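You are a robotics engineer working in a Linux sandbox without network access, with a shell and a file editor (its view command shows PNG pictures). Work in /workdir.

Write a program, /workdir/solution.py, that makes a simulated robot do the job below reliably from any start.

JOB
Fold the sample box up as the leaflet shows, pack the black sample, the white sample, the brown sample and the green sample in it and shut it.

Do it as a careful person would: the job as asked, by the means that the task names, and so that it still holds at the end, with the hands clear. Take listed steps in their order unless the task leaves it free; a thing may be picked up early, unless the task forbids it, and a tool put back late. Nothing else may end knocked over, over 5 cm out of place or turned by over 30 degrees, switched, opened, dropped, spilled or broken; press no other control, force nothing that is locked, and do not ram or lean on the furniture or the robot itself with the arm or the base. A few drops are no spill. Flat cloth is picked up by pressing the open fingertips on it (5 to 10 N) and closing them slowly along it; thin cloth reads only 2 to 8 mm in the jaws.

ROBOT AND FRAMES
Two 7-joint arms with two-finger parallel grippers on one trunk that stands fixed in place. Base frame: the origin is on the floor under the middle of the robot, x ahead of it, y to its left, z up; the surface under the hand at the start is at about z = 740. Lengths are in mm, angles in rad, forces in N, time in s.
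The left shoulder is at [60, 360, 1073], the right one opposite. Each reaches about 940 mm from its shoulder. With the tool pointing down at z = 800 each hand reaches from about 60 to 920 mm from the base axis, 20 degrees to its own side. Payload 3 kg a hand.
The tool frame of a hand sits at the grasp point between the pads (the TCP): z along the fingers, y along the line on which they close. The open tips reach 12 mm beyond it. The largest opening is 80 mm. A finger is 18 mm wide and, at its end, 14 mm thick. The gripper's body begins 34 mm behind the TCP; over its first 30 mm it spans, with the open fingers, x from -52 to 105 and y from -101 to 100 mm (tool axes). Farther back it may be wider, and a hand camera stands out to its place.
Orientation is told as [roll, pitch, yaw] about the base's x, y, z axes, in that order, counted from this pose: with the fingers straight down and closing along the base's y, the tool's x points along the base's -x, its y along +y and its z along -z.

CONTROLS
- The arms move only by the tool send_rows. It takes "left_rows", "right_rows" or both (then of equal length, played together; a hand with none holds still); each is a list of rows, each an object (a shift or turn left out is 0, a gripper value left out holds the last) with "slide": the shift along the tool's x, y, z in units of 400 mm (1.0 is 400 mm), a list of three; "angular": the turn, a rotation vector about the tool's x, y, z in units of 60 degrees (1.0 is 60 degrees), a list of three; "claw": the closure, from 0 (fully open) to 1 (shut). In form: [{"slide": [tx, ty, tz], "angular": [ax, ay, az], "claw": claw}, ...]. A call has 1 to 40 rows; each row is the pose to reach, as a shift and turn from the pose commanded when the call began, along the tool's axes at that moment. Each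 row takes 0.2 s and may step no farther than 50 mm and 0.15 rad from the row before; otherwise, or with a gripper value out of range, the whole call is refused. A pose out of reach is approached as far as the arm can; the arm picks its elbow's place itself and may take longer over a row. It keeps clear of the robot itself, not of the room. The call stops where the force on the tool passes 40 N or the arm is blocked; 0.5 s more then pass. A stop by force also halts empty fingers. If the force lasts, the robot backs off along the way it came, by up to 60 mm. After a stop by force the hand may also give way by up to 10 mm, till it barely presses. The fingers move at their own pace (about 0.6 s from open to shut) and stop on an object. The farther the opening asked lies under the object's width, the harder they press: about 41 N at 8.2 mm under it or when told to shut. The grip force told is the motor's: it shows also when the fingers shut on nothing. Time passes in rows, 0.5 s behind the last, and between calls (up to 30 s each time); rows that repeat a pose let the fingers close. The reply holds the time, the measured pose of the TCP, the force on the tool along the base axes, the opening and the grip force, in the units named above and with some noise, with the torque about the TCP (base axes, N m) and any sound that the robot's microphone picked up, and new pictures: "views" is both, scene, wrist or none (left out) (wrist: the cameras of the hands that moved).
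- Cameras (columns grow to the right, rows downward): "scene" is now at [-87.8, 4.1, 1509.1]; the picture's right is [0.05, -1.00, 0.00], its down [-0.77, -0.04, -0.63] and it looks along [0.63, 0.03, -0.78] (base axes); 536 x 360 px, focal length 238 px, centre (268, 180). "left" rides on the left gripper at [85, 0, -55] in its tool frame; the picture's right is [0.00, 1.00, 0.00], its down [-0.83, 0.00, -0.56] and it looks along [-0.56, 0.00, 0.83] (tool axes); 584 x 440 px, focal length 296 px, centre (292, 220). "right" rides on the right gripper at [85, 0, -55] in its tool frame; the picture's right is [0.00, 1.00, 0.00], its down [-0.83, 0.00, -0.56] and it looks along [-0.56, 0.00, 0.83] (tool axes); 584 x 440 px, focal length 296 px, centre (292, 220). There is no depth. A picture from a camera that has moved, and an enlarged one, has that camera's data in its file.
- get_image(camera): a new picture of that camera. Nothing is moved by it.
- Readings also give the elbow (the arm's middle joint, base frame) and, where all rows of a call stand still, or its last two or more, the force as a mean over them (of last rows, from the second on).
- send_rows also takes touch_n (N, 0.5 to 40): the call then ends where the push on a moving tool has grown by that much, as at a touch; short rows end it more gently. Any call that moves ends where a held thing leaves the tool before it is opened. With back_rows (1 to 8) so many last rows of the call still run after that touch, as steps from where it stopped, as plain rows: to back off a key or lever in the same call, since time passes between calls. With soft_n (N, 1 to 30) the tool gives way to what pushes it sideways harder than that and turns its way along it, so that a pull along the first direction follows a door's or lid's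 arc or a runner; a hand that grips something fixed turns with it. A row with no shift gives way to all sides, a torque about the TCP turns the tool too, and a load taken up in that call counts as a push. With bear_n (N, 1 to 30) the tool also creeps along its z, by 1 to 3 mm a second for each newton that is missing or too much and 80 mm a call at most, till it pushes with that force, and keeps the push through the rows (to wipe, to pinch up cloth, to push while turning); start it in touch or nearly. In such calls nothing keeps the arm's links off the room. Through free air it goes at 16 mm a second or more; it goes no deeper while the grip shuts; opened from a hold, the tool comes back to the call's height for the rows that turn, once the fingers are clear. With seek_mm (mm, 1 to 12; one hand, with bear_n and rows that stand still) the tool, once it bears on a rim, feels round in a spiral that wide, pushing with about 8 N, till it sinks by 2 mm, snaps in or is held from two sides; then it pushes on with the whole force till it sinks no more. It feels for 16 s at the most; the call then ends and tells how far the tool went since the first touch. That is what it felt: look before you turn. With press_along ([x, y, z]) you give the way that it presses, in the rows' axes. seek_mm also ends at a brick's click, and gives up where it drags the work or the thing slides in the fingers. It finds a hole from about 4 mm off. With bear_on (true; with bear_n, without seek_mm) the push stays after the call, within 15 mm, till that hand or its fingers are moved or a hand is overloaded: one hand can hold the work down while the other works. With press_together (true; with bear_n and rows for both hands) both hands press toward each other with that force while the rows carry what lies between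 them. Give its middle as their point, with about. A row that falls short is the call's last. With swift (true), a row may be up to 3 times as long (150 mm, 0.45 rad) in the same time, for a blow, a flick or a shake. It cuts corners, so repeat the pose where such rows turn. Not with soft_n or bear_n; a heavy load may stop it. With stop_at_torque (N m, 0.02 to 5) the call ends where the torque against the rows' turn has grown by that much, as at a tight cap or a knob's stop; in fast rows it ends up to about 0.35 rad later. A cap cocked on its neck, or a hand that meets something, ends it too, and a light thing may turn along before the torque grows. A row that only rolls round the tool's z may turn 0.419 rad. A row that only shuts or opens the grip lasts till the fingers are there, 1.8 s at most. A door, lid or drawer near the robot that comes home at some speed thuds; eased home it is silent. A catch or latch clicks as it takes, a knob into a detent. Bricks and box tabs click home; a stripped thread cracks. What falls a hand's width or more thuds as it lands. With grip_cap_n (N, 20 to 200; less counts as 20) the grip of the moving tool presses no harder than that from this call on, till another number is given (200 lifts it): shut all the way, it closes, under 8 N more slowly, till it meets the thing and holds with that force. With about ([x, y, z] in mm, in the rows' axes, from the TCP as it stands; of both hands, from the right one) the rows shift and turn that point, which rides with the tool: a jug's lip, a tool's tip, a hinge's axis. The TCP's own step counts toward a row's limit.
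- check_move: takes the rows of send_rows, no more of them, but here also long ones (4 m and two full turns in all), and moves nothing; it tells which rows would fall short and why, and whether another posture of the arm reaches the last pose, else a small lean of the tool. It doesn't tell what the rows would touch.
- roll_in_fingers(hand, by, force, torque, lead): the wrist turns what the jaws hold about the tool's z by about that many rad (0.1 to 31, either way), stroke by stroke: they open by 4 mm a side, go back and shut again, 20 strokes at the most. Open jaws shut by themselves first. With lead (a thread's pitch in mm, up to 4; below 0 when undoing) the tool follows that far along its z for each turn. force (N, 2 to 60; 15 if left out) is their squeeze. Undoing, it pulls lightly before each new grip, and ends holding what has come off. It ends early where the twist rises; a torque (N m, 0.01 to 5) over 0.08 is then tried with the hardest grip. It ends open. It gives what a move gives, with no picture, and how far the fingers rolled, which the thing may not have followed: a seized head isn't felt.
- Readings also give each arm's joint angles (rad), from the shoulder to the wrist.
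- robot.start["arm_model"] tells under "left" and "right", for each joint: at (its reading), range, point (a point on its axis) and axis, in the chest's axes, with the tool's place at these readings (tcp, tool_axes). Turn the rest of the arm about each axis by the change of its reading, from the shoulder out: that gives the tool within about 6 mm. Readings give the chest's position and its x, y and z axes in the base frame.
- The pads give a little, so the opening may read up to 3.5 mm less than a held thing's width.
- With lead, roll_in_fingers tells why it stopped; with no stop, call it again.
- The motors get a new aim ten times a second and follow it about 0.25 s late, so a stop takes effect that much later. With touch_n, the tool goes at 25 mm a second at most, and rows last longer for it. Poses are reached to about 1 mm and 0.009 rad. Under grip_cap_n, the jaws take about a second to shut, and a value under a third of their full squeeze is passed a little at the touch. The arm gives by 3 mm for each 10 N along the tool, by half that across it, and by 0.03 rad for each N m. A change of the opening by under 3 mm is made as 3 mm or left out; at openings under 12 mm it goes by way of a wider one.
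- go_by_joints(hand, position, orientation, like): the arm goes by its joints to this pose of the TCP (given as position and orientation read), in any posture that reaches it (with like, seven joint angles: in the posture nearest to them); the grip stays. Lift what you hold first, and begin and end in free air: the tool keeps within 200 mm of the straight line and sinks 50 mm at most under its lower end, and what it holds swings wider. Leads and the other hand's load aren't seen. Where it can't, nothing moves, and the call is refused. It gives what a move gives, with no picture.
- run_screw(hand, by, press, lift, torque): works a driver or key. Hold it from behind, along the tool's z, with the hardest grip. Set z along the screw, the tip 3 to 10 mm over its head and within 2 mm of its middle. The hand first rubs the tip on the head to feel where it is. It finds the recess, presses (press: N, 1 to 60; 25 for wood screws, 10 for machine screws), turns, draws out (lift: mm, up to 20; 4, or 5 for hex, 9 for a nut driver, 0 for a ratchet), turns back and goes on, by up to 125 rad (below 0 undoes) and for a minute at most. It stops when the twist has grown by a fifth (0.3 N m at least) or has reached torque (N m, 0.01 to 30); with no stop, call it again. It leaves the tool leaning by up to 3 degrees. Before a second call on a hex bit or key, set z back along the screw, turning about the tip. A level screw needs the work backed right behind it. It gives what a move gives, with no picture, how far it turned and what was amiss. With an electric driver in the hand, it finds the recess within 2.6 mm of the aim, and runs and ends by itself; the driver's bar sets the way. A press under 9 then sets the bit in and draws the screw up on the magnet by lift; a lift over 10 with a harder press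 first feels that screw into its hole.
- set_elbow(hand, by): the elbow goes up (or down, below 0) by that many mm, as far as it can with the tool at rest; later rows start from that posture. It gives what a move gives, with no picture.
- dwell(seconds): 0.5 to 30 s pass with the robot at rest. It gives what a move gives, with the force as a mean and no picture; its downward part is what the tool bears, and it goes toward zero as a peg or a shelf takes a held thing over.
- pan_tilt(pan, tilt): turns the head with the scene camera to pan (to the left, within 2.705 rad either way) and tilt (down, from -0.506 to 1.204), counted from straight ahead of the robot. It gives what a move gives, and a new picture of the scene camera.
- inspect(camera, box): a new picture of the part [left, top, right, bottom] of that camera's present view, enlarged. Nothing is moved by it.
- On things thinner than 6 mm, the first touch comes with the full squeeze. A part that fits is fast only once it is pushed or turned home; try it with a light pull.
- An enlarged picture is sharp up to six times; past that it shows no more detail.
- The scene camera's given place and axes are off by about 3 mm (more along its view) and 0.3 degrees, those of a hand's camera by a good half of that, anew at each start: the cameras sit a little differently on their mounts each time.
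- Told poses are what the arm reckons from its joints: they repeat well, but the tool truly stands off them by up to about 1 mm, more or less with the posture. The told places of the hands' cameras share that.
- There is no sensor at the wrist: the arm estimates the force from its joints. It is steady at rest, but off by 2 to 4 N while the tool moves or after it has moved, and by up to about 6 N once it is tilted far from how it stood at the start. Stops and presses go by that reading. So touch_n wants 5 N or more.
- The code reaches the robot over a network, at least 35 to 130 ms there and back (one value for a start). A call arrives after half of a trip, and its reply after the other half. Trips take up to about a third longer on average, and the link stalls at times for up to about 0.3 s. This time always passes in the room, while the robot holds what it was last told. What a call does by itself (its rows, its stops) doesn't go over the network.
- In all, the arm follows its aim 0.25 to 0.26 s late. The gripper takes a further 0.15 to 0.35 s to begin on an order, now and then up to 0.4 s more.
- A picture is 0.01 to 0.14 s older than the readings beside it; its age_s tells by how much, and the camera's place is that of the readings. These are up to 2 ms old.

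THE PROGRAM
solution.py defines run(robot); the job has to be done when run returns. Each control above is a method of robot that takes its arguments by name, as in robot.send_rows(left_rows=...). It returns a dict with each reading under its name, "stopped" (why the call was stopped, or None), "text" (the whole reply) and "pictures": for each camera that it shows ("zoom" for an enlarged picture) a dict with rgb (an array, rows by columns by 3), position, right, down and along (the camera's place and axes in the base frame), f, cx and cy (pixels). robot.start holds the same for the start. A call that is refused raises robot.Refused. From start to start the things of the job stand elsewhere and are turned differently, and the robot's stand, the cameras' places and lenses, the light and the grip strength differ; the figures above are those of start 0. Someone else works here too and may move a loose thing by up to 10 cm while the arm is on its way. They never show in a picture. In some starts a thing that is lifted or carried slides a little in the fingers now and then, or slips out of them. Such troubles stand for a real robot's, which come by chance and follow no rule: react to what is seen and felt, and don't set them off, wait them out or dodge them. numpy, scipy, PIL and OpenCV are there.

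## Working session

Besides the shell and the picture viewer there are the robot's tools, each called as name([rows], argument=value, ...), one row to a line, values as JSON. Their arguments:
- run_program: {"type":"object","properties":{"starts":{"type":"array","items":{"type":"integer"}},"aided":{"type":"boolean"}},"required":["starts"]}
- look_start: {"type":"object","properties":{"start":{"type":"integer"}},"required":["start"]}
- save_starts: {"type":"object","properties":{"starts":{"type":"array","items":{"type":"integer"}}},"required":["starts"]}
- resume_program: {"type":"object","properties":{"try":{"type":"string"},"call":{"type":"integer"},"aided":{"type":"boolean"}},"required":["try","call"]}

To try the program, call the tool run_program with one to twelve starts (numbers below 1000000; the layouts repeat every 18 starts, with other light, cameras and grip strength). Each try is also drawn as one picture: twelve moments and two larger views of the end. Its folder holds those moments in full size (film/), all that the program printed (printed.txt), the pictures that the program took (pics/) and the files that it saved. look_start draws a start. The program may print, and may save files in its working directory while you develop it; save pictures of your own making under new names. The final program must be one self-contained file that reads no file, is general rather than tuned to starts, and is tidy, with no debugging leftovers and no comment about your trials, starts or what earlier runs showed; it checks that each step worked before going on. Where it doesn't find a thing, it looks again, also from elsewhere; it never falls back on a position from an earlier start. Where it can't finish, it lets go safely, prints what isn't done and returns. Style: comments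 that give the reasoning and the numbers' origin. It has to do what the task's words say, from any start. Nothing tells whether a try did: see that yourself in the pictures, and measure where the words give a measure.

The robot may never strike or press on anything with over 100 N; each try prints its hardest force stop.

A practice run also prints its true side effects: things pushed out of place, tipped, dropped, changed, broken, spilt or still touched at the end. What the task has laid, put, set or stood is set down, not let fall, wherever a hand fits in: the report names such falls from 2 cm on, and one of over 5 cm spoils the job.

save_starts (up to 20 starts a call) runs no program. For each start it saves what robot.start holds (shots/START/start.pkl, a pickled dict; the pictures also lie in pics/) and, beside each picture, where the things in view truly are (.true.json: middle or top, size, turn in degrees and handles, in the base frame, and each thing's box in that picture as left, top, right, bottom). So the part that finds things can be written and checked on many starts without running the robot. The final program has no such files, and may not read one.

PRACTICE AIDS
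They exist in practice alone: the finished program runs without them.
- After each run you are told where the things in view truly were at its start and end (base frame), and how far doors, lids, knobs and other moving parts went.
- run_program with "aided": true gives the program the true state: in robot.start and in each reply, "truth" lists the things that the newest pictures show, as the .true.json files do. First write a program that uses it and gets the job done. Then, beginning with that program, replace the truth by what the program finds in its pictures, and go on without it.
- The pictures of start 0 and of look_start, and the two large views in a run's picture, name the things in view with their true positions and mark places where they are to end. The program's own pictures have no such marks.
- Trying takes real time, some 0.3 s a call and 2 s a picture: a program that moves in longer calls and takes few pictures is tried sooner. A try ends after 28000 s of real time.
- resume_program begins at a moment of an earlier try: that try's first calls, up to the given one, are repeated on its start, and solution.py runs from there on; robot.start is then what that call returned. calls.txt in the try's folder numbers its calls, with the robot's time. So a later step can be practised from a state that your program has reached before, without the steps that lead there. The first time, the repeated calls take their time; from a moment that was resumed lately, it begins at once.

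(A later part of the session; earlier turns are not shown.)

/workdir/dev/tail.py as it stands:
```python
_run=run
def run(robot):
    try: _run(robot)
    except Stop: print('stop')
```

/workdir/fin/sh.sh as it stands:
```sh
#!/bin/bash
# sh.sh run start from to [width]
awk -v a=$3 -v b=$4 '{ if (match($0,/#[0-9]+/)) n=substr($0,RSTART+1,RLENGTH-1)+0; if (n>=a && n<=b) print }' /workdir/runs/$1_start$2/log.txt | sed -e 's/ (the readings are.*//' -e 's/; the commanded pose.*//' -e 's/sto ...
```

```bash
cd /workdir/fin; ./sh.sh 066 25 305 430 150 | grep -E "touch_n: 16|LOOK|PRINT|STOP|heard" | cut -c1-140; echo; for s in 18 19 23 29 30 35; do echo $s; grep -A32 "^STEP.*front wall" ../runs/065_start$s/log.txt | grep "touch_n': 16" | sed -e "s/{'touch_n': 16}//" -e 's/send_//' -e 's/STOP.*hand)://' -e 's/; the comm.*//' | cut -c1-90 | head -7; done
```

```text
PRINT #307 Trouble with the front wall: the tabs did not click
  #309 528 26  L(-85.1,-25.8,113.5) F(-2,2,-0) w0.0 R(24.6,-84.7,109.9) F(3,0,3) w30.1 STOP row 4 (right hand): passed its limit at 46 N
 LOOK #313 p10 share (0.95) (572.8,191.2,-81.2) err (0.8,-1.8,-0.2) fw 2/4, wt 121/18, iw 12/-1, ls 84/85, lfe 87/86, lbe 88/87, rs 82/83, r
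 LOOK #328 p23 share (0.50,0.12,0.11) (572.8,191.2,-81.2) err (0.8,-1.8,-0.2) fw 2/4, wt 121/18, iw 12/-1, ls 84/85, lfe 87/86, lbe 88/87, r
PRINT #328 Trouble with the front wall: the box is not to be seen in the shape that it should have
 LOOK #330 p24 share (0.96) (572.9,191.2,-81.1) err (0.9,-1.8,-0.1) fw 5/4, wt 2/18, iw 12/-1, ls 84/85, lfe 87/86, lbe 88/87, rs 82/83, rfe
 LOOK #337 p29 share (0.76) (574.0,191.6,-81.0) err (2.0,-1.4,-0.0) fw 5/4, wt 2/18, iw 12/-1, ls 84/85, lfe 87/86, lbe 88/87, rs 82/83, rfe
  #345 584 35 {touch_n: 16} R(24.6,-91.3,62.8) F(0,-3,5) w32.2 pin27  
 LOOK #347 p31 share (0.91) (575.5,191.3,-81.4) err (1.5,-0.7,-0.4) fw 73/81, wt 60/52, iw 12/9, ls 84/84, lfe 87/88, lbe 88/87, rs 82/83, r
  #348 587 9 {touch_n: 16} R(24.0,-77.4,54.4) F(2,-4,5) w32.9 pin28 STOP row 9 (right hand): changed by as much as was asked
PRINT #348 Trouble with the front wall: the right hand met something on its way
 LOOK #356 p34 share (0.19,0.95) (637.5,201.0,-80.3) err (1.5,-2.0,-0.3) fw 53/51, wt 22/35, iw 12/2, ls 84/84, lfe 87/86, lbe 88/86, rs 82/
 LOOK #363 p39 share (0.78) (638.3,201.1,-80.3) err (2.3,-1.9,-0.3) fw 53/51, wt 22/35, iw 12/2, ls 84/84, lfe 87/86, lbe 88/86, rs 82/83, r
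  #371 630 35 {touch_n: 16} R(22.6,-95.9,63.8) F(-0,-1,2) w31.8 pin27  
 LOOK #373 p41 share (0.93) (639.7,200.9,-80.6) err (1.7,-1.1,-0.6) fw 73/85, wt 60/44, iw 12/3, ls 84/84, lfe 87/89, lbe 88/86, rs 82/83, r
  #374 633 9 {touch_n: 16} R(22.3,-79.3,51.8) F(0,1,11) w32.9 pin26  
  #375 634 4 {touch_n: 16} R(22.3,-79.3,43.5) F(-1,2,10) w28.7 pin28  
  #376 636 3 {touch_n: 16} R(22.0,-75.5,42.7) F(1,-2,9) w31.8 pin28  
  #377 637 5 {touch_n: 16} R(22.4,-67.1,40.0) F(-1,-3,7) w36.8 pin28  
  #378 638 4 {touch_n: 16} R(22.1,-68.3,34.9) F(1,1,9) w33.2 pin28  
  #379 640 3 {touch_n: 16} R(22.1,-70.1,31.6) F(0,1,12) w29.4 pin28  
  #380 641 3 {touch_n: 16} R(22.2,-71.7,29.5) F(-1,2,7) w25.9 pin28  
  #398 661 2 {grip_cap_n: 200} R(22.4,-81.1,26.8) F(3,-2,4) w9.4  heard: click, click
 LOOK #406 p43 share (0.93) (639.5,199.2,-80.4) err (2.5,-1.8,0.6) fw 88/89, wt 80/81, iw 99/98, ls 87/89, lfe 90/90, lbe 88/86, rs 83/89, r
 LOOK #411 p44 share (0.84) (638.8,199.2,-80.6) err (1.8,-1.8,0.4) fw 88/89, wt 80/81, iw 99/98, ls 87/89, lfe 90/90, lbe 88/86, rs 83/89, r
 LOOK #418 p48 share (0.86) (639.3,199.4,-80.6) err (2.3,-1.6,0.4) fw 88/89, wt 80/81, iw 99/98, ls 87/89, lfe 90/90, lbe 88/86, rs 83/89, r
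 LOOK #427 p49 share (0.96) (429.2,249.8,-98.2) err (1.2,-1.2,-0.2) fw 88/89, wt 80/81, iw 99/98, ls 88/90, lfe 90/90, lbe 88/86, rs 88/89, 

18
  #224 435  12  R(25.2,-184.0,64.0) F(2,-5,1) w30.9  
  #226 445  35  R(24.7,-91.8,61.7) F(3,1,2) w32.2  
  #227 447  9  R(24.6,-75.7,48.0) F(2,2,6) w33.5  
  #228 449  4  R(24.9,-76.4,41.0) F(3,1,9) w29.2  
  #229 451  3  R(24.8,-71.4,37.3) F(2,4,2) w33.1  
  #230 452  5  R(24.3,-64.3,34.5) F(2,-3,1) w37.7  
  #231 454  4  R(23.9,-66.4,31.9) F(1,2,1) w32.8  the held thing left the tool
19
  #185 348  12  L(-24.3,-183.5,64.1) F(-2,-4,0) w31.4  
  #187 359  35  L(-23.2,-92.1,63.3) F(-3,-3,2) w32.1  
  #188 361  9  L(-23.1,-77.1,48.4) F(-2,-0,7) w32.8  
  #189 362  4  L(-22.8,-77.1,42.3) F(-2,-3,14) w28.1  
  #190 363  3  L(-23.1,-71.7,38.1) F(-2,2,5) w31.6  
  #191 366  5  L(-22.5,-63.8,36.2) F(1,2,4) w37.8  
  #192 367  4  L(-22.7,-65.2,31.4) F(1,2,6) w33.3  
23
  #188 360  12  L(-24.4,-183.2,63.9) F(-2,-5,-2) w31.4  
  #190 370  35  L(-23.7,-91.5,62.8) F(-2,-3,1) w32.0  
  #191 372  9  L(-23.5,-75.3,48.2) F(-2,-1,7) w32.6  
  #192 374  4  L(-23.8,-76.1,41.5) F(-2,-3,10) w28.2  
  #193 375  3  L(-23.8,-71.1,38.4) F(-3,-2,5) w30.7  
  #194 377  5  L(-24.2,-62.2,35.5) F(-1,-1,3) w37.8  
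  #195 379  4  L(-23.9,-63.6,32.1) F(-2,0,1) w33.6  the held thing left the tool
29
  #186 366  12  L(-25.0,-183.0,64.0) F(-3,-5,0) w31.5  
  #188 376  35  L(-24.2,-91.4,62.6) F(1,-3,3) w31.9  
  #189 378  9  L(-24.1,-75.1,47.9) F(4,-1,8) w32.5  
  #190 379  4  L(-24.2,-75.0,42.1) F(1,-1,12) w28.6  
  #191 381  3  L(-24.6,-70.7,38.3) F(1,-2,7) w30.4  
  #192 382  5  L(-24.3,-63.1,34.6) F(0,-2,4) w37.4  
  #193 384  4  L(-24.1,-63.2,33.1) F(0,3,1) w33.6  the held thing left the tool
30
  #200 381  12  L(-25.2,-184.4,63.8) F(-1,-8,2) w31.3  
  #202 391  35  L(-23.9,-92.1,62.7) F(-1,-4,3) w32.0  
  #203 394  9  L(-24.3,-76.6,48.0) F(-0,-4,8) w32.6  
  #204 395  4  L(-24.3,-76.9,43.3) F(0,-1,6) w28.4  the held thing left the tool
  #205 396  1  L(-24.4,-77.2,39.6) F(-1,-2,12) w28.2  
  #206 398  3  L(-24.8,-72.3,35.3) F(-1,0,6) w30.3  
  #207 400  5  L(-24.1,-64.7,32.8) F(-0,-0,3) w37.1  
35
  #213 395  12  R(24.6,-184.0,64.7) F(3,-5,-1) w31.1  
  #215 405  35  R(24.6,-92.7,62.7) F(1,-2,3) w32.0  
  #216 407  9  R(24.6,-77.3,48.1) F(2,0,8) w32.9  
  #217 408  4  R(24.7,-77.2,41.5) F(3,-4,11) w28.8  
  #218 410  3  R(23.8,-72.2,37.7) F(-0,-1,7) w31.1  
  #219 412  5  R(23.9,-64.5,35.9) F(-0,-2,4) w38.0  
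  #220 413  4  R(24.0,-66.3,31.6) F(0,0,5) w33.7  
```

```bash
cd /workdir/fin; ./sh.sh 065 27 466 492 210 | cut -c1-210; echo; ./sh.sh 065 18 588 621 250 | grep -E "LOOK|touch|STOP" | sed -e 's/fw 9[0-9].*iw 99\/9[0-9],//'; for s in 19 30 35; do grep LOOK ../runs/065_start$s/log.txt | tail -1 | cut -c1-250; done
```

```text
  #466 855 18  R(534.1,-274.9,189.0) F(1,4,0) w0.0  
  #467 856 go_by  {hand: right} L(-500.0,157.7,190.0) F(-1,1,0) w0.0 R(532.7,-276.8,190.0) F(1,2,2) w0.0  
 LOOK #468 p114 share (0.84) (448.2,37.9,-67.2) err (-0.8,-2.1,-0.2) fw 91/89, wt 80/80, iw 99/98, flap 99/101, ls 89/90, lfe 90/90, lbe 88/88, lw 57/57, rs 87/89, rfe 90/90, rbe 88/88, rw 57/57
 AROUND p116 leaflet (752,538,-101) (749,543,-101) board (659,-136,-116) edge (296,100,0) samples gr(773,-187,-106) (3)
STEP #472 t=856 green sample [right] room 15
  #473 861 12  R(330.8,213.8,149.8) F(0,1,0) w62.2  
  #475 863 1  R(339.2,228.9,149.6) F(0,-1,0) w62.2  
  #477 864 3  R(338.5,228.4,61.4) F(-1,1,0) w62.2  
  #478 866 10 {touch_n: 10} R(338.5,227.9,44.8) F(2,1,1) w62.2 STOP row 6 (right hand): changed by as much as was asked
PRINT #478 Trouble with the green sample: the fingers met something beside it
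  #479 868 3  R(339.3,228.2,89.5) F(0,2,-1) w62.2  
  #480 872 17  R(531.6,-276.7,190.0) F(-1,2,0) w0.0  
 LOOK #481 p119 share (0.85) (448.3,38.0,-67.2) err (-0.7,-2.0,-0.2) fw 91/89, wt 80/80, iw 99/98, flap 99/101, ls 89/90, lfe 90/90, lbe 88/88, lw 57/57, rs 87/89, rfe 90/90, rbe 88/88, rw 57/57
 AROUND p121 leaflet (752,536,-100) (749,543,-101) board (659,-136,-116) edge (296,100,0) samples gr(773,-187,-107) (3)
STEP #485 t=872 green sample [right] room 15
  #486 876 12  R(329.3,215.6,149.4) F(2,1,-0) w61.5  
  #488 877 1  R(340.7,229.8,149.2) F(2,-0,2) w61.5  
  #490 879 3  R(339.4,230.5,62.1) F(0,-0,1) w61.5  
  #491 881 10 {touch_n: 10} R(340.1,229.9,44.8) F(-0,1,3) w61.7 STOP row 6 (right hand): changed by as much as was asked
PRINT #491 Trouble with the green sample: the fingers met something beside it
  #492 882 3  R(340.6,229.9,90.1) F(1,1,-0) w61.5  

  #590 1030 11 {touch_n: 10} L(-55.3,-39.3,52.8) F(-1,1,4) w0.0  
 LOOK #596 p145 share (0.88) (445.1,41.6,-91.2) err (0.1,1.6,-0.2)  bw 91/0, lid 80/92, flap 101/101, ls 89/90, lfe 90/90, lbe 89/90, lw 90/88, rs 88/89, rfe 90/90, rbe 86/86, rw 90/58
 LOOK #598 p146 share (0.91) (445.2,41.8,-91.2) err (0.2,1.8,-0.2)  bw 91/0, lid 81/92, flap 101/101, ls 89/90, lfe 90/90, lbe 89/90, lw 90/88, rs 88/89, rfe 90/90, rbe 86/86, rw 90/58
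 LOOK #604 p150 share (0.88) (444.6,42.0,-91.2) err (-0.4,2.0,-0.2)  bw 91/91, lid 81/92, flap 101/101, ls 89/90, lfe 90/90, lbe 89/90, lw 90/88, rs 88/89, rfe 90/90, rbe 86/90, rw 90/87
  #606 1064 7 {touch_n: 12} L(-119.9,230.8,30.2) F(-0,1,-1) w0.0 R(121.1,232.4,31.1) F(1,3,-1) w0.0  
  #610 1079 12 {touch_n: 10} L(-108.8,-46.4,62.8) F(-1,-1,-1) w0.0 R(109.4,-44.9,63.3) F(3,2,-0) w0.0  
  #615 1090 11 {touch_n: 10} L(-54.6,-39.3,52.5) F(1,-1,3) w0.0  
 LOOK #621 p152 share (0.88) (444.6,41.6,-91.1) err (-0.4,1.6,-0.1)  bw 90/91, lid 74/92, flap 101/101, ls 89/90, lfe 90/90, lbe 89/90, lw 90/88, rs 88/89, rfe 90/90, rbe 86/90, rw 90/87
 LOOK #518 p118 share (0.77) (453.6,-3.5,-108.5) err (-1.4,0.5,-0.5) fw 92/89, wt 80/80, iw 99/99, bw 89/0, lid 90/92, flap 99/100, ls 84/89, lfe 90/90, lbe 88/90, lw 90/87, rs 82/89, rfe 90/90, rbe 89/88, rw 90/56 cpu 0.4
 LOOK #490 p123 share (0.95) (386.7,-72.9,-66.5) err (0.7,-0.9,-0.5) fw 91/89, wt 80/79, iw 99/100, bw 89/0, lid 89/92, flap 100/100, ls 89/90, lfe 90/90, lbe 87/90, lw 90/87, rs 87/89, rfe 90/90, rbe 90/88, rw 90/57 cpu 0.4
 LOOK #614 p150 share (0.80) (436.7,28.2,-76.1) err (0.7,1.2,-0.1) fw 90/89, wt 80/81, iw 99/98, bw 89/0, lid 89/92, flap 100/101, ls 85/90, lfe 90/90, lbe 89/90, lw 90/88, rs 87/89, rfe 90/90, rbe 89/88, rw 90/58 cpu 0.4
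```

View /workdir/runs/065_start27/film.png

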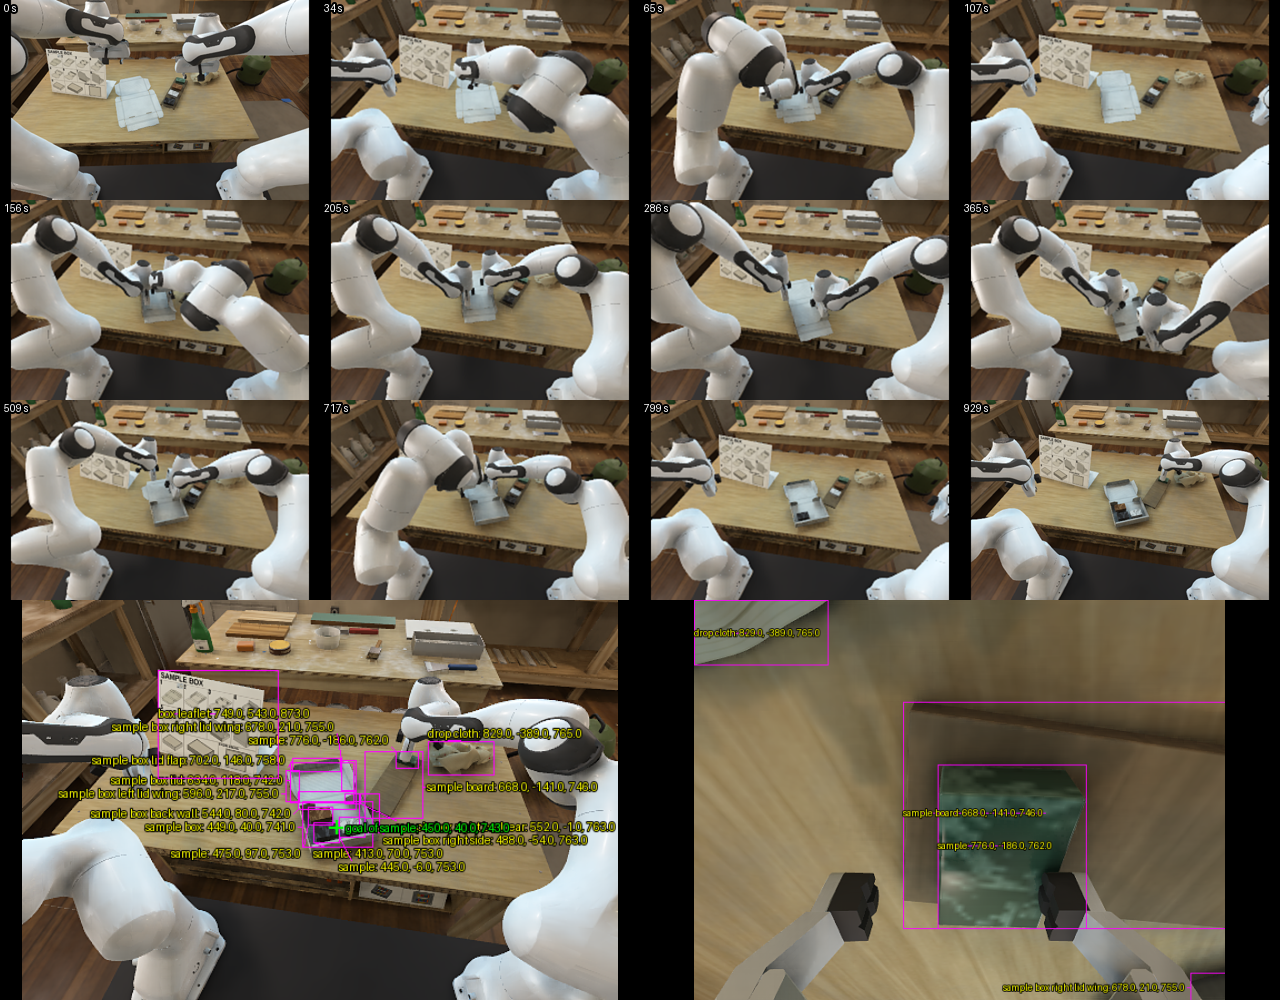

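```bash
cd /workdir/fin; wc -l f*.py tail.py; cat f1_core.py f2_model.py
```

```text
  264 f1_core.py
  128 f2_model.py
  323 f3_vision.py
  133 f4_plan.py
  119 f5_poses.py
  828 f6_job.py
  111 tail.py
 1906 total
"""Fold the sample box, pack the four stone samples in it and shut it.

The box is a die-cut blank of 3 mm card that lies flat, inside up.  One hand pins it with shut
fingertips while the other bends a panel; card springs back, so each crease is bent well past
the angle at which it is to stay.  Every step starts from a fresh look, is checked by camera,
touch or ear, and is tried again if it failed.  Where the leaflet or the sample board leaves a
hand no room, the blank is first slid to a better place by one of its side walls.

Lengths are in mm and angles in degrees.  The box's own frame has its origin on the table under
the middle of the floor, u to the right, v toward the lid and z up.
"""
import contextlib
import itertools
import math
import re
from collections import Counter, namedtuple

import cv2
import numpy as np
from scipy.ndimage import uniform_filter1d
from scipy.sparse import csr_matrix
from scipy.sparse.csgraph import dijkstra
from scipy.spatial import cKDTree
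from scipy.spatial.transform import Rotation

TABLE = 740.0
LEFT, RIGHT = -1, 1
SIDES = (LEFT, RIGHT)
NAME = {LEFT: "left", RIGHT: "right"}


class Trouble(Exception):
    """A step did not go as it should."""


class OutOfReach(Trouble):
    """An arm was stopped by its joints' ends, the robot's body or the other arm."""


# --------------------------------------------------------------------------- geometry

def vec(*values):
    return np.array(values, float)


def sin(degrees):
    return np.sin(np.radians(degrees))


def cos(degrees):
    return np.cos(np.radians(degrees))


def ray(degrees):
    return vec(cos(degrees), sin(degrees))


def polar(point):
    return math.hypot(*point[:2]), math.degrees(math.atan2(point[1], point[0]))


def wrap(degrees, middle=0.0, period=360.0):
    return (degrees - middle + period / 2) % period + middle - period / 2


def turned(axis, degrees):
    return Rotation.from_rotvec(np.radians(degrees) * np.asarray(axis, float)).as_matrix()


UP = vec(0, 0, 1)
FINGERS_DOWN = np.diag([-1.0, 1.0, -1.0])

# A hand's pose: TCP, tool axes as columns, and the opening of the jaws (None leaves it).
Pose = namedtuple("Pose", "point axes gap", defaults=(None,))


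def tool_axes(camera_side, fingers=(0, 0, -1)):
    """Tool axes from the way the fingers point and the side on which the hand's camera is."""
    z = vec(*fingers) / np.linalg.norm(fingers)
    x = vec(*camera_side) - z * np.dot(camera_side, z)
    x /= np.linalg.norm(x)
    return np.column_stack([x, np.cross(z, x), z])


class Frame:
    """The place and turn of something that lies on the table, or `height` above it."""

    def __init__(self, x, y, yaw, height=0.0):
        self.place = vec(x, y, yaw)
        self.origin = vec(x, y, TABLE + height)
        self.yaw = float(yaw)
        self.axes = turned(UP, yaw)

    def to_base(self, points):
        return self.origin + np.asarray(points, float) @ self.axes.T

    def to_own(self, points):
        return (np.asarray(points, float) - self.origin) @ self.axes

    def pose(self, own):
        return Pose(self.to_base(own.point), self.axes @ own.axes, own.gap)

    def distance(self, other, radius=150):
        """About how far a point at this radius moves between the two frames."""
        turn = np.radians(wrap(self.yaw - other.yaw))
        return np.linalg.norm(self.origin - other.origin) + radius * abs(turn)


def placed(points, places):
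    """Own points of a thing (n, 3) in the base frame for each of its places (m, 3): (m, n, 3)."""
    x, y, yaw = (np.asarray(places, np.float32)[:, i, None] for i in range(3))
    u, v, z = np.asarray(points, np.float32).T[:3]
    c, s = cos(yaw), sin(yaw)
    return np.stack([x + c * u - s * v, y + s * u + c * v, 0 * x + z + TABLE], -1)


def grid(*ranges):
    return np.stack(np.meshgrid(*ranges, indexing="ij"), -1).reshape(-1, len(ranges))


def in_parts(score, places):
    """Score many places a few thousand at a time, to spare memory."""
    return np.concatenate([score(places[i:i + 3000]) for i in range(0, len(places), 3000)])


def span(half, step):
    return np.arange(-(half // step), half // step + 1) * step


# --------------------------------------------------------------------------- the arms

def hand_yaw(side, axes):
    """The hand's yaw, counted within the wrist's range (about 70 +- 160 toward its own side)."""
    return wrap(np.degrees(math.atan2(-axes[1, 0], -axes[0, 0])), 70 * side)


def pointing_down(yaw):
    return turned(UP, yaw) @ FINGERS_DOWN


def in_step(ways):
    """Make the hands' ways equally long: the one that is done first waits."""
    longest = max(map(len, ways.values()))
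    return {side: way + way[-1:] * (longest - len(way)) for side, way in ways.items()}


class Arms:
    """Turns lists of poses in the base frame into rows, and keeps the robot's last reply."""

    def __init__(self, robot):
        self.robot = robot
        self.reply = robot.start
        self.aim = {side: self.pose(side) for side in SIDES}
        self.pressing = set()
        self.clicks = 0

    def reading(self, side, what):
        return np.array(self.reply[f"{NAME[side]}_{what}"], float)

    def pose(self, side):
        turn = Rotation.from_euler("xyz", self.reading(side, "orientation"))
        return Pose(self.reading(side, "position"), turn.as_matrix() @ FINGERS_DOWN)

    def force(self, side):
        return self.reading(side, "ft_force")

    def opening(self, side):
        return float(self.reading(side, "gripper_width"))

    def note(self, reply, reset=()):
        self.reply = reply
        for line in reply["text"].splitlines():
            if line.startswith("heard"):
                self.clicks += line.count("click")
        for side in reset:
            self.aim[side] = self.pose(side)

    def wait(self, seconds):
        self.note(self.robot.dwell(seconds=seconds))

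    def cut_up(self, ways, step, turn):
        """Cut the hands' ways (of equal length) into poses that are one row apart."""
        poses = {side: [] for side in ways}
        now = {side: self.aim[side] for side in ways}
        for goals in zip(*ways.values()):
            goals = dict(zip(ways, goals))
            shifts = {side: goals[side].point - now[side].point for side in ways}
            turns = {side: Rotation.from_matrix(now[side].axes.T @ goals[side].axes).as_rotvec()
                     for side in ways}
            count = max(1, *(math.ceil(max(np.linalg.norm(shifts[side]) / step,
                                           np.linalg.norm(turns[side]) / turn) - 1e-6)
                             for side in ways))
            for side in ways:
                for share in np.arange(1, count + 1) / count:
                    part = Rotation.from_rotvec(turns[side] * share).as_matrix()
                    poses[side].append(Pose(now[side].point + shifts[side] * share,
                                            now[side].axes @ part, goals[side].gap))
            now = goals
        return poses

    def row(self, side, pose):
        start = self.aim[side]
        turn = Rotation.from_matrix(start.axes.T @ pose.axes).as_rotvec(degrees=True)
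        row = {"slide": ((pose.point - start.point) @ start.axes / 400).tolist(),
               "angular": (turn / 60).tolist()}
        if pose.gap is not None:
            row["claw"] = float(np.clip(1 - pose.gap / 80, 0, 1))
        return row

    def move(self, ways, step=45, turn=0.145, hold=0, holding=False, **options):
        """Follow the ways {hand: poses}, at most `step` mm and `turn` rad a row, and rest `hold`
        rows at the end.  Tells whether a touch (option touch_n) ended the move early."""
        poses = {side: way + way[-1:] * hold
                 for side, way in self.cut_up(ways, step, turn).items()}
        done, total, restarts = 0, len(next(iter(poses.values()))), 0
        while done < total:
            part = {side: way[done:done + 40] for side, way in poses.items()}
            rows = {f"{NAME[side]}_rows": [self.row(side, pose) for pose in way]
                    for side, way in part.items()}
            reply = self.robot.send_rows(**rows, **options)
            why = reply["stopped"] or ""
            short = "out of reach" in reply["text"]
            self.aim.update({side: way[-1] for side, way in part.items()})
            self.note(reply, SIDES if why else ways if short or "bear_n" in options else ())
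            if "left the tool" in why and not holding and restarts < 8:
                # Card that slides between open fingers counts as held and lost: just go on.
                restarts += 1
                done += int(re.search(r"row (\d+)", why).group(1)) - 1
            elif "as much as was asked" in why:
                return True
            elif why:
                raise Trouble(why)
            elif short and any(np.linalg.norm(self.aim[side].point - way[-1].point) > 4
                               for side, way in part.items()):
                raise OutOfReach("a hand cannot reach its place")
            else:
                done += 40
        return False

    def can_follow(self, ways):
        rows = {f"{NAME[side]}_rows": [self.row(side, pose) for pose in way]
                for side, way in ways.items()}
        return "fall short" not in self.robot.check_move(**rows)["text"]

    def lag(self, side):
        """By how much friction or a load keeps the hand off its aim; to be added to the next."""
        return np.clip(self.aim[side].point - self.pose(side).point, -4, 4)

    def bear(self, side, newtons):
        self.move({side: [self.aim[side]]}, hold=6, bear_n=newtons, bear_on=True)
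        self.pressing.add(side)

    def ease_off(self):
        """Lift the hands that press.  The push may have crept, so the pose is read anew."""
        for side in self.pressing:
            point, axes, _ = self.aim[side]
            self.move({side: [Pose(point + 22 * UP, axes)]}, step=6)
            self.aim[side] = self.pose(side)
        self.pressing.clear()

    def by_joints(self, side, point, yaw, like):
        self.note(self.robot.go_by_joints(hand=NAME[side], position=list(map(float, point)),
                                          orientation=[0, 0, math.radians(yaw)],
                                          like=list(map(float, like))), [side])


# --------------------------------------------------------------------------- the things

# The blank as it lies flat, measured on rectified pictures.  Each panel turns about a hinge in
# the middle of the card's thickness; `out` leads from the hinge into the panel.
CARD = 3.0
Panel = namedtuple("Panel", "parent hinge out outline")


def both_halves(half):
    return half + [(-u, v) for u, v in reversed(half)]


PANELS = {
    "floor": Panel(None, (0, 0), (0, 1), both_halves([(101.3, -81.5), (101.3, 81.5)])),
    "front wall": Panel("floor", (0, -81.5), (0, -1),
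                        both_halves([(103.5, -81.5), (103.5, -124.5)])),
    "wall top": Panel("front wall", (0, -124.5), (0, -1),
                      both_halves([(99, -124.5), (99, -131.5)])),
    "inner wall": Panel("wall top", (0, -131.5), (0, -1), both_halves(
        [(99, -131.5), (96.5, -172.3), (75, -172.3), (73, -175.5), (40, -175.5), (38, -172.3)])),
    "back wall": Panel("floor", (0, 81.5), (0, 1), both_halves([(102, 81.5), (102, 124)])),
    "lid": Panel("back wall", (0, 124), (0, 1), both_halves([(97.3, 124), (97.3, 277.3)])),
    "flap": Panel("lid", (0, 277.3), (0, 1), both_halves([(91.5, 277.3), (81, 312.5)])),
}
PANELS.update({
    f"{NAME[s]} {name}": Panel(parent.format(NAME[s]), (s * hinge[0], hinge[1]),
                               (s * out[0], out[1]), [(s * u, v) for u, v in outline])
    for s in SIDES for name, parent, hinge, out, outline in (
        ("side", "floor", (101.3, 0), (1, 0), [(101.3, -78), (143.5, -78), (143.5, 78), (101.3, 78)]),
        ("front ear", "{} side", (0, -78), (0, -1),
         [(105.5, -78), (143, -78), (143, -115), (133, -134), (105.5, -134)]),
        ("back ear", "{} side", (0, 78), (0, 1),
         [(105.5, 78), (143, 78), (143, 110), (133, 129), (105.5, 129)]),
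        ("wing", "lid", (97.3, 0), (1, 0),
         [(97.3, 130), (111, 137), (119, 146), (132.5, 168.5), (132.5, 256), (97.3, 270)]))})

# The leaflet is an A3 page that leans back over a flat foot; the samples lie in a row on a board.
LEAFLET = vec(420, 193, 265)
LEAFLET_LEAN = 27.0
BOARD = vec(100, 310, 12)
SAMPLE = vec(70, 45, 20)
SAMPLE_PITCH = 78.0
COLOURS = ("black", "white", "brown", "green")


def children(name):
    return [child for child, panel in PANELS.items() if panel.parent == name]


def hinge_motions(angles):
    """For each panel the turn and shift that take it from the flat blank to its folded place."""
    motions = {None: (np.eye(3), np.zeros(3))}
    for name, panel in PANELS.items():
        axes, shift = motions[panel.parent]
        if angles.get(name):
            pivot = vec(*panel.hinge, CARD / 2)
            turn = turned((panel.out[1], -panel.out[0], 0), angles[name])
            axes, shift = axes @ turn, shift + axes @ (pivot - turn @ pivot)
        motions[name] = axes, shift
    return motions


def panel_borders():
    """Each straight border of a panel: its name, two ends, outward normal, and if it is a cut."""
    outlines = {name: np.array(panel.outline, np.float32) for name, panel in PANELS.items()}
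    for name, outline in outlines.items():
        sense = np.sign(cv2.contourArea(outline, oriented=True))
        for a, b in zip(outline.astype(float), np.roll(outline, -1, 0).astype(float)):
            out = sense * vec(b[1] - a[1], a[0] - b[0]) / np.linalg.norm(b - a)
            beside = tuple((a + b) / 2 + 0.5 * out)
            cut = all(cv2.pointPolygonTest(other, beside, False) < 0 for other in outlines.values())
            yield name, a, b, out, cut


BORDERS = list(panel_borders())


def border_marks():
    """Points 5 mm apart on the borders of both faces, the borders' directions, and the panels."""
    marks = [((*(a + (b - a) * (i + 0.5) / count), z), (-out[1], out[0], 0), name)
             for name, a, b, out, cut in BORDERS
             for count in [int(np.linalg.norm(b - a) / 5)] for i in range(count)
             for z in ((0, CARD) if cut else (0,))]
    return tuple(np.array(column) for column in zip(*marks))


MARKS, MARK_WAYS, MARK_PANELS = border_marks()
MARKS_OF = {name: MARK_PANELS == name for name in PANELS}


def folded_marks(angles):
    """The marks and their directions in the box's frame, with the panels at these angles."""
    points, ways = np.empty_like(MARKS), np.empty_like(MARKS)
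    motions = hinge_motions(angles)
    for name, own in MARKS_OF.items():
        axes, shift = motions[name]
        points[own], ways[own] = MARKS[own] @ axes.T + shift, MARK_WAYS[own] @ axes.T
    return points, ways


def hand_spheres(pose):
    """Spheres (x, y, z, radius) that cover a hand, from the robot's description and pictures."""
    jaw = (pose.gap or 0) / 2
    spheres = [(0, s * (jaw + 5), 3, 10) for s in SIDES] + [(0, s * (jaw + 13), -20, 15) for s in SIDES]
    spheres += [(0, y, z, 28) for y in (-74, -37, 0, 37, 74) for z in (-60, -92)]
    spheres += [(-35, 0, -53, 19), (55, 0, -80, 18), (86, 0, -58, 23), (0, -70, -128, 26),
                (0, 70, -128, 26), (0, 0, -140, 48), (0, 0, -200, 50)]
    spheres = np.array(spheres, float)
    spheres[:, :3] = pose.point + spheres[:, :3] @ pose.axes.T
    return spheres


def shoulder(side):
    return vec(60, -360 * side, 1073)


def limb_spheres(arms):
    """Spheres that cover both arms and hands as they stand now, generously."""
    spheres = []
    for side in SIDES:
        pose = arms.pose(side)._replace(gap=arms.opening(side))
        joints = (shoulder(side), arms.reading(side, "elbow"), pose.point - 250 * pose.axes[:, 2])
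        spheres += [(*(a + t * (b - a)), 105) for a, b in zip(joints, joints[1:])
                    for t in np.linspace(0, 1, 7)]
        spheres += list(hand_spheres(pose) + (0, 0, 0, 3))
    return np.array(spheres)
```

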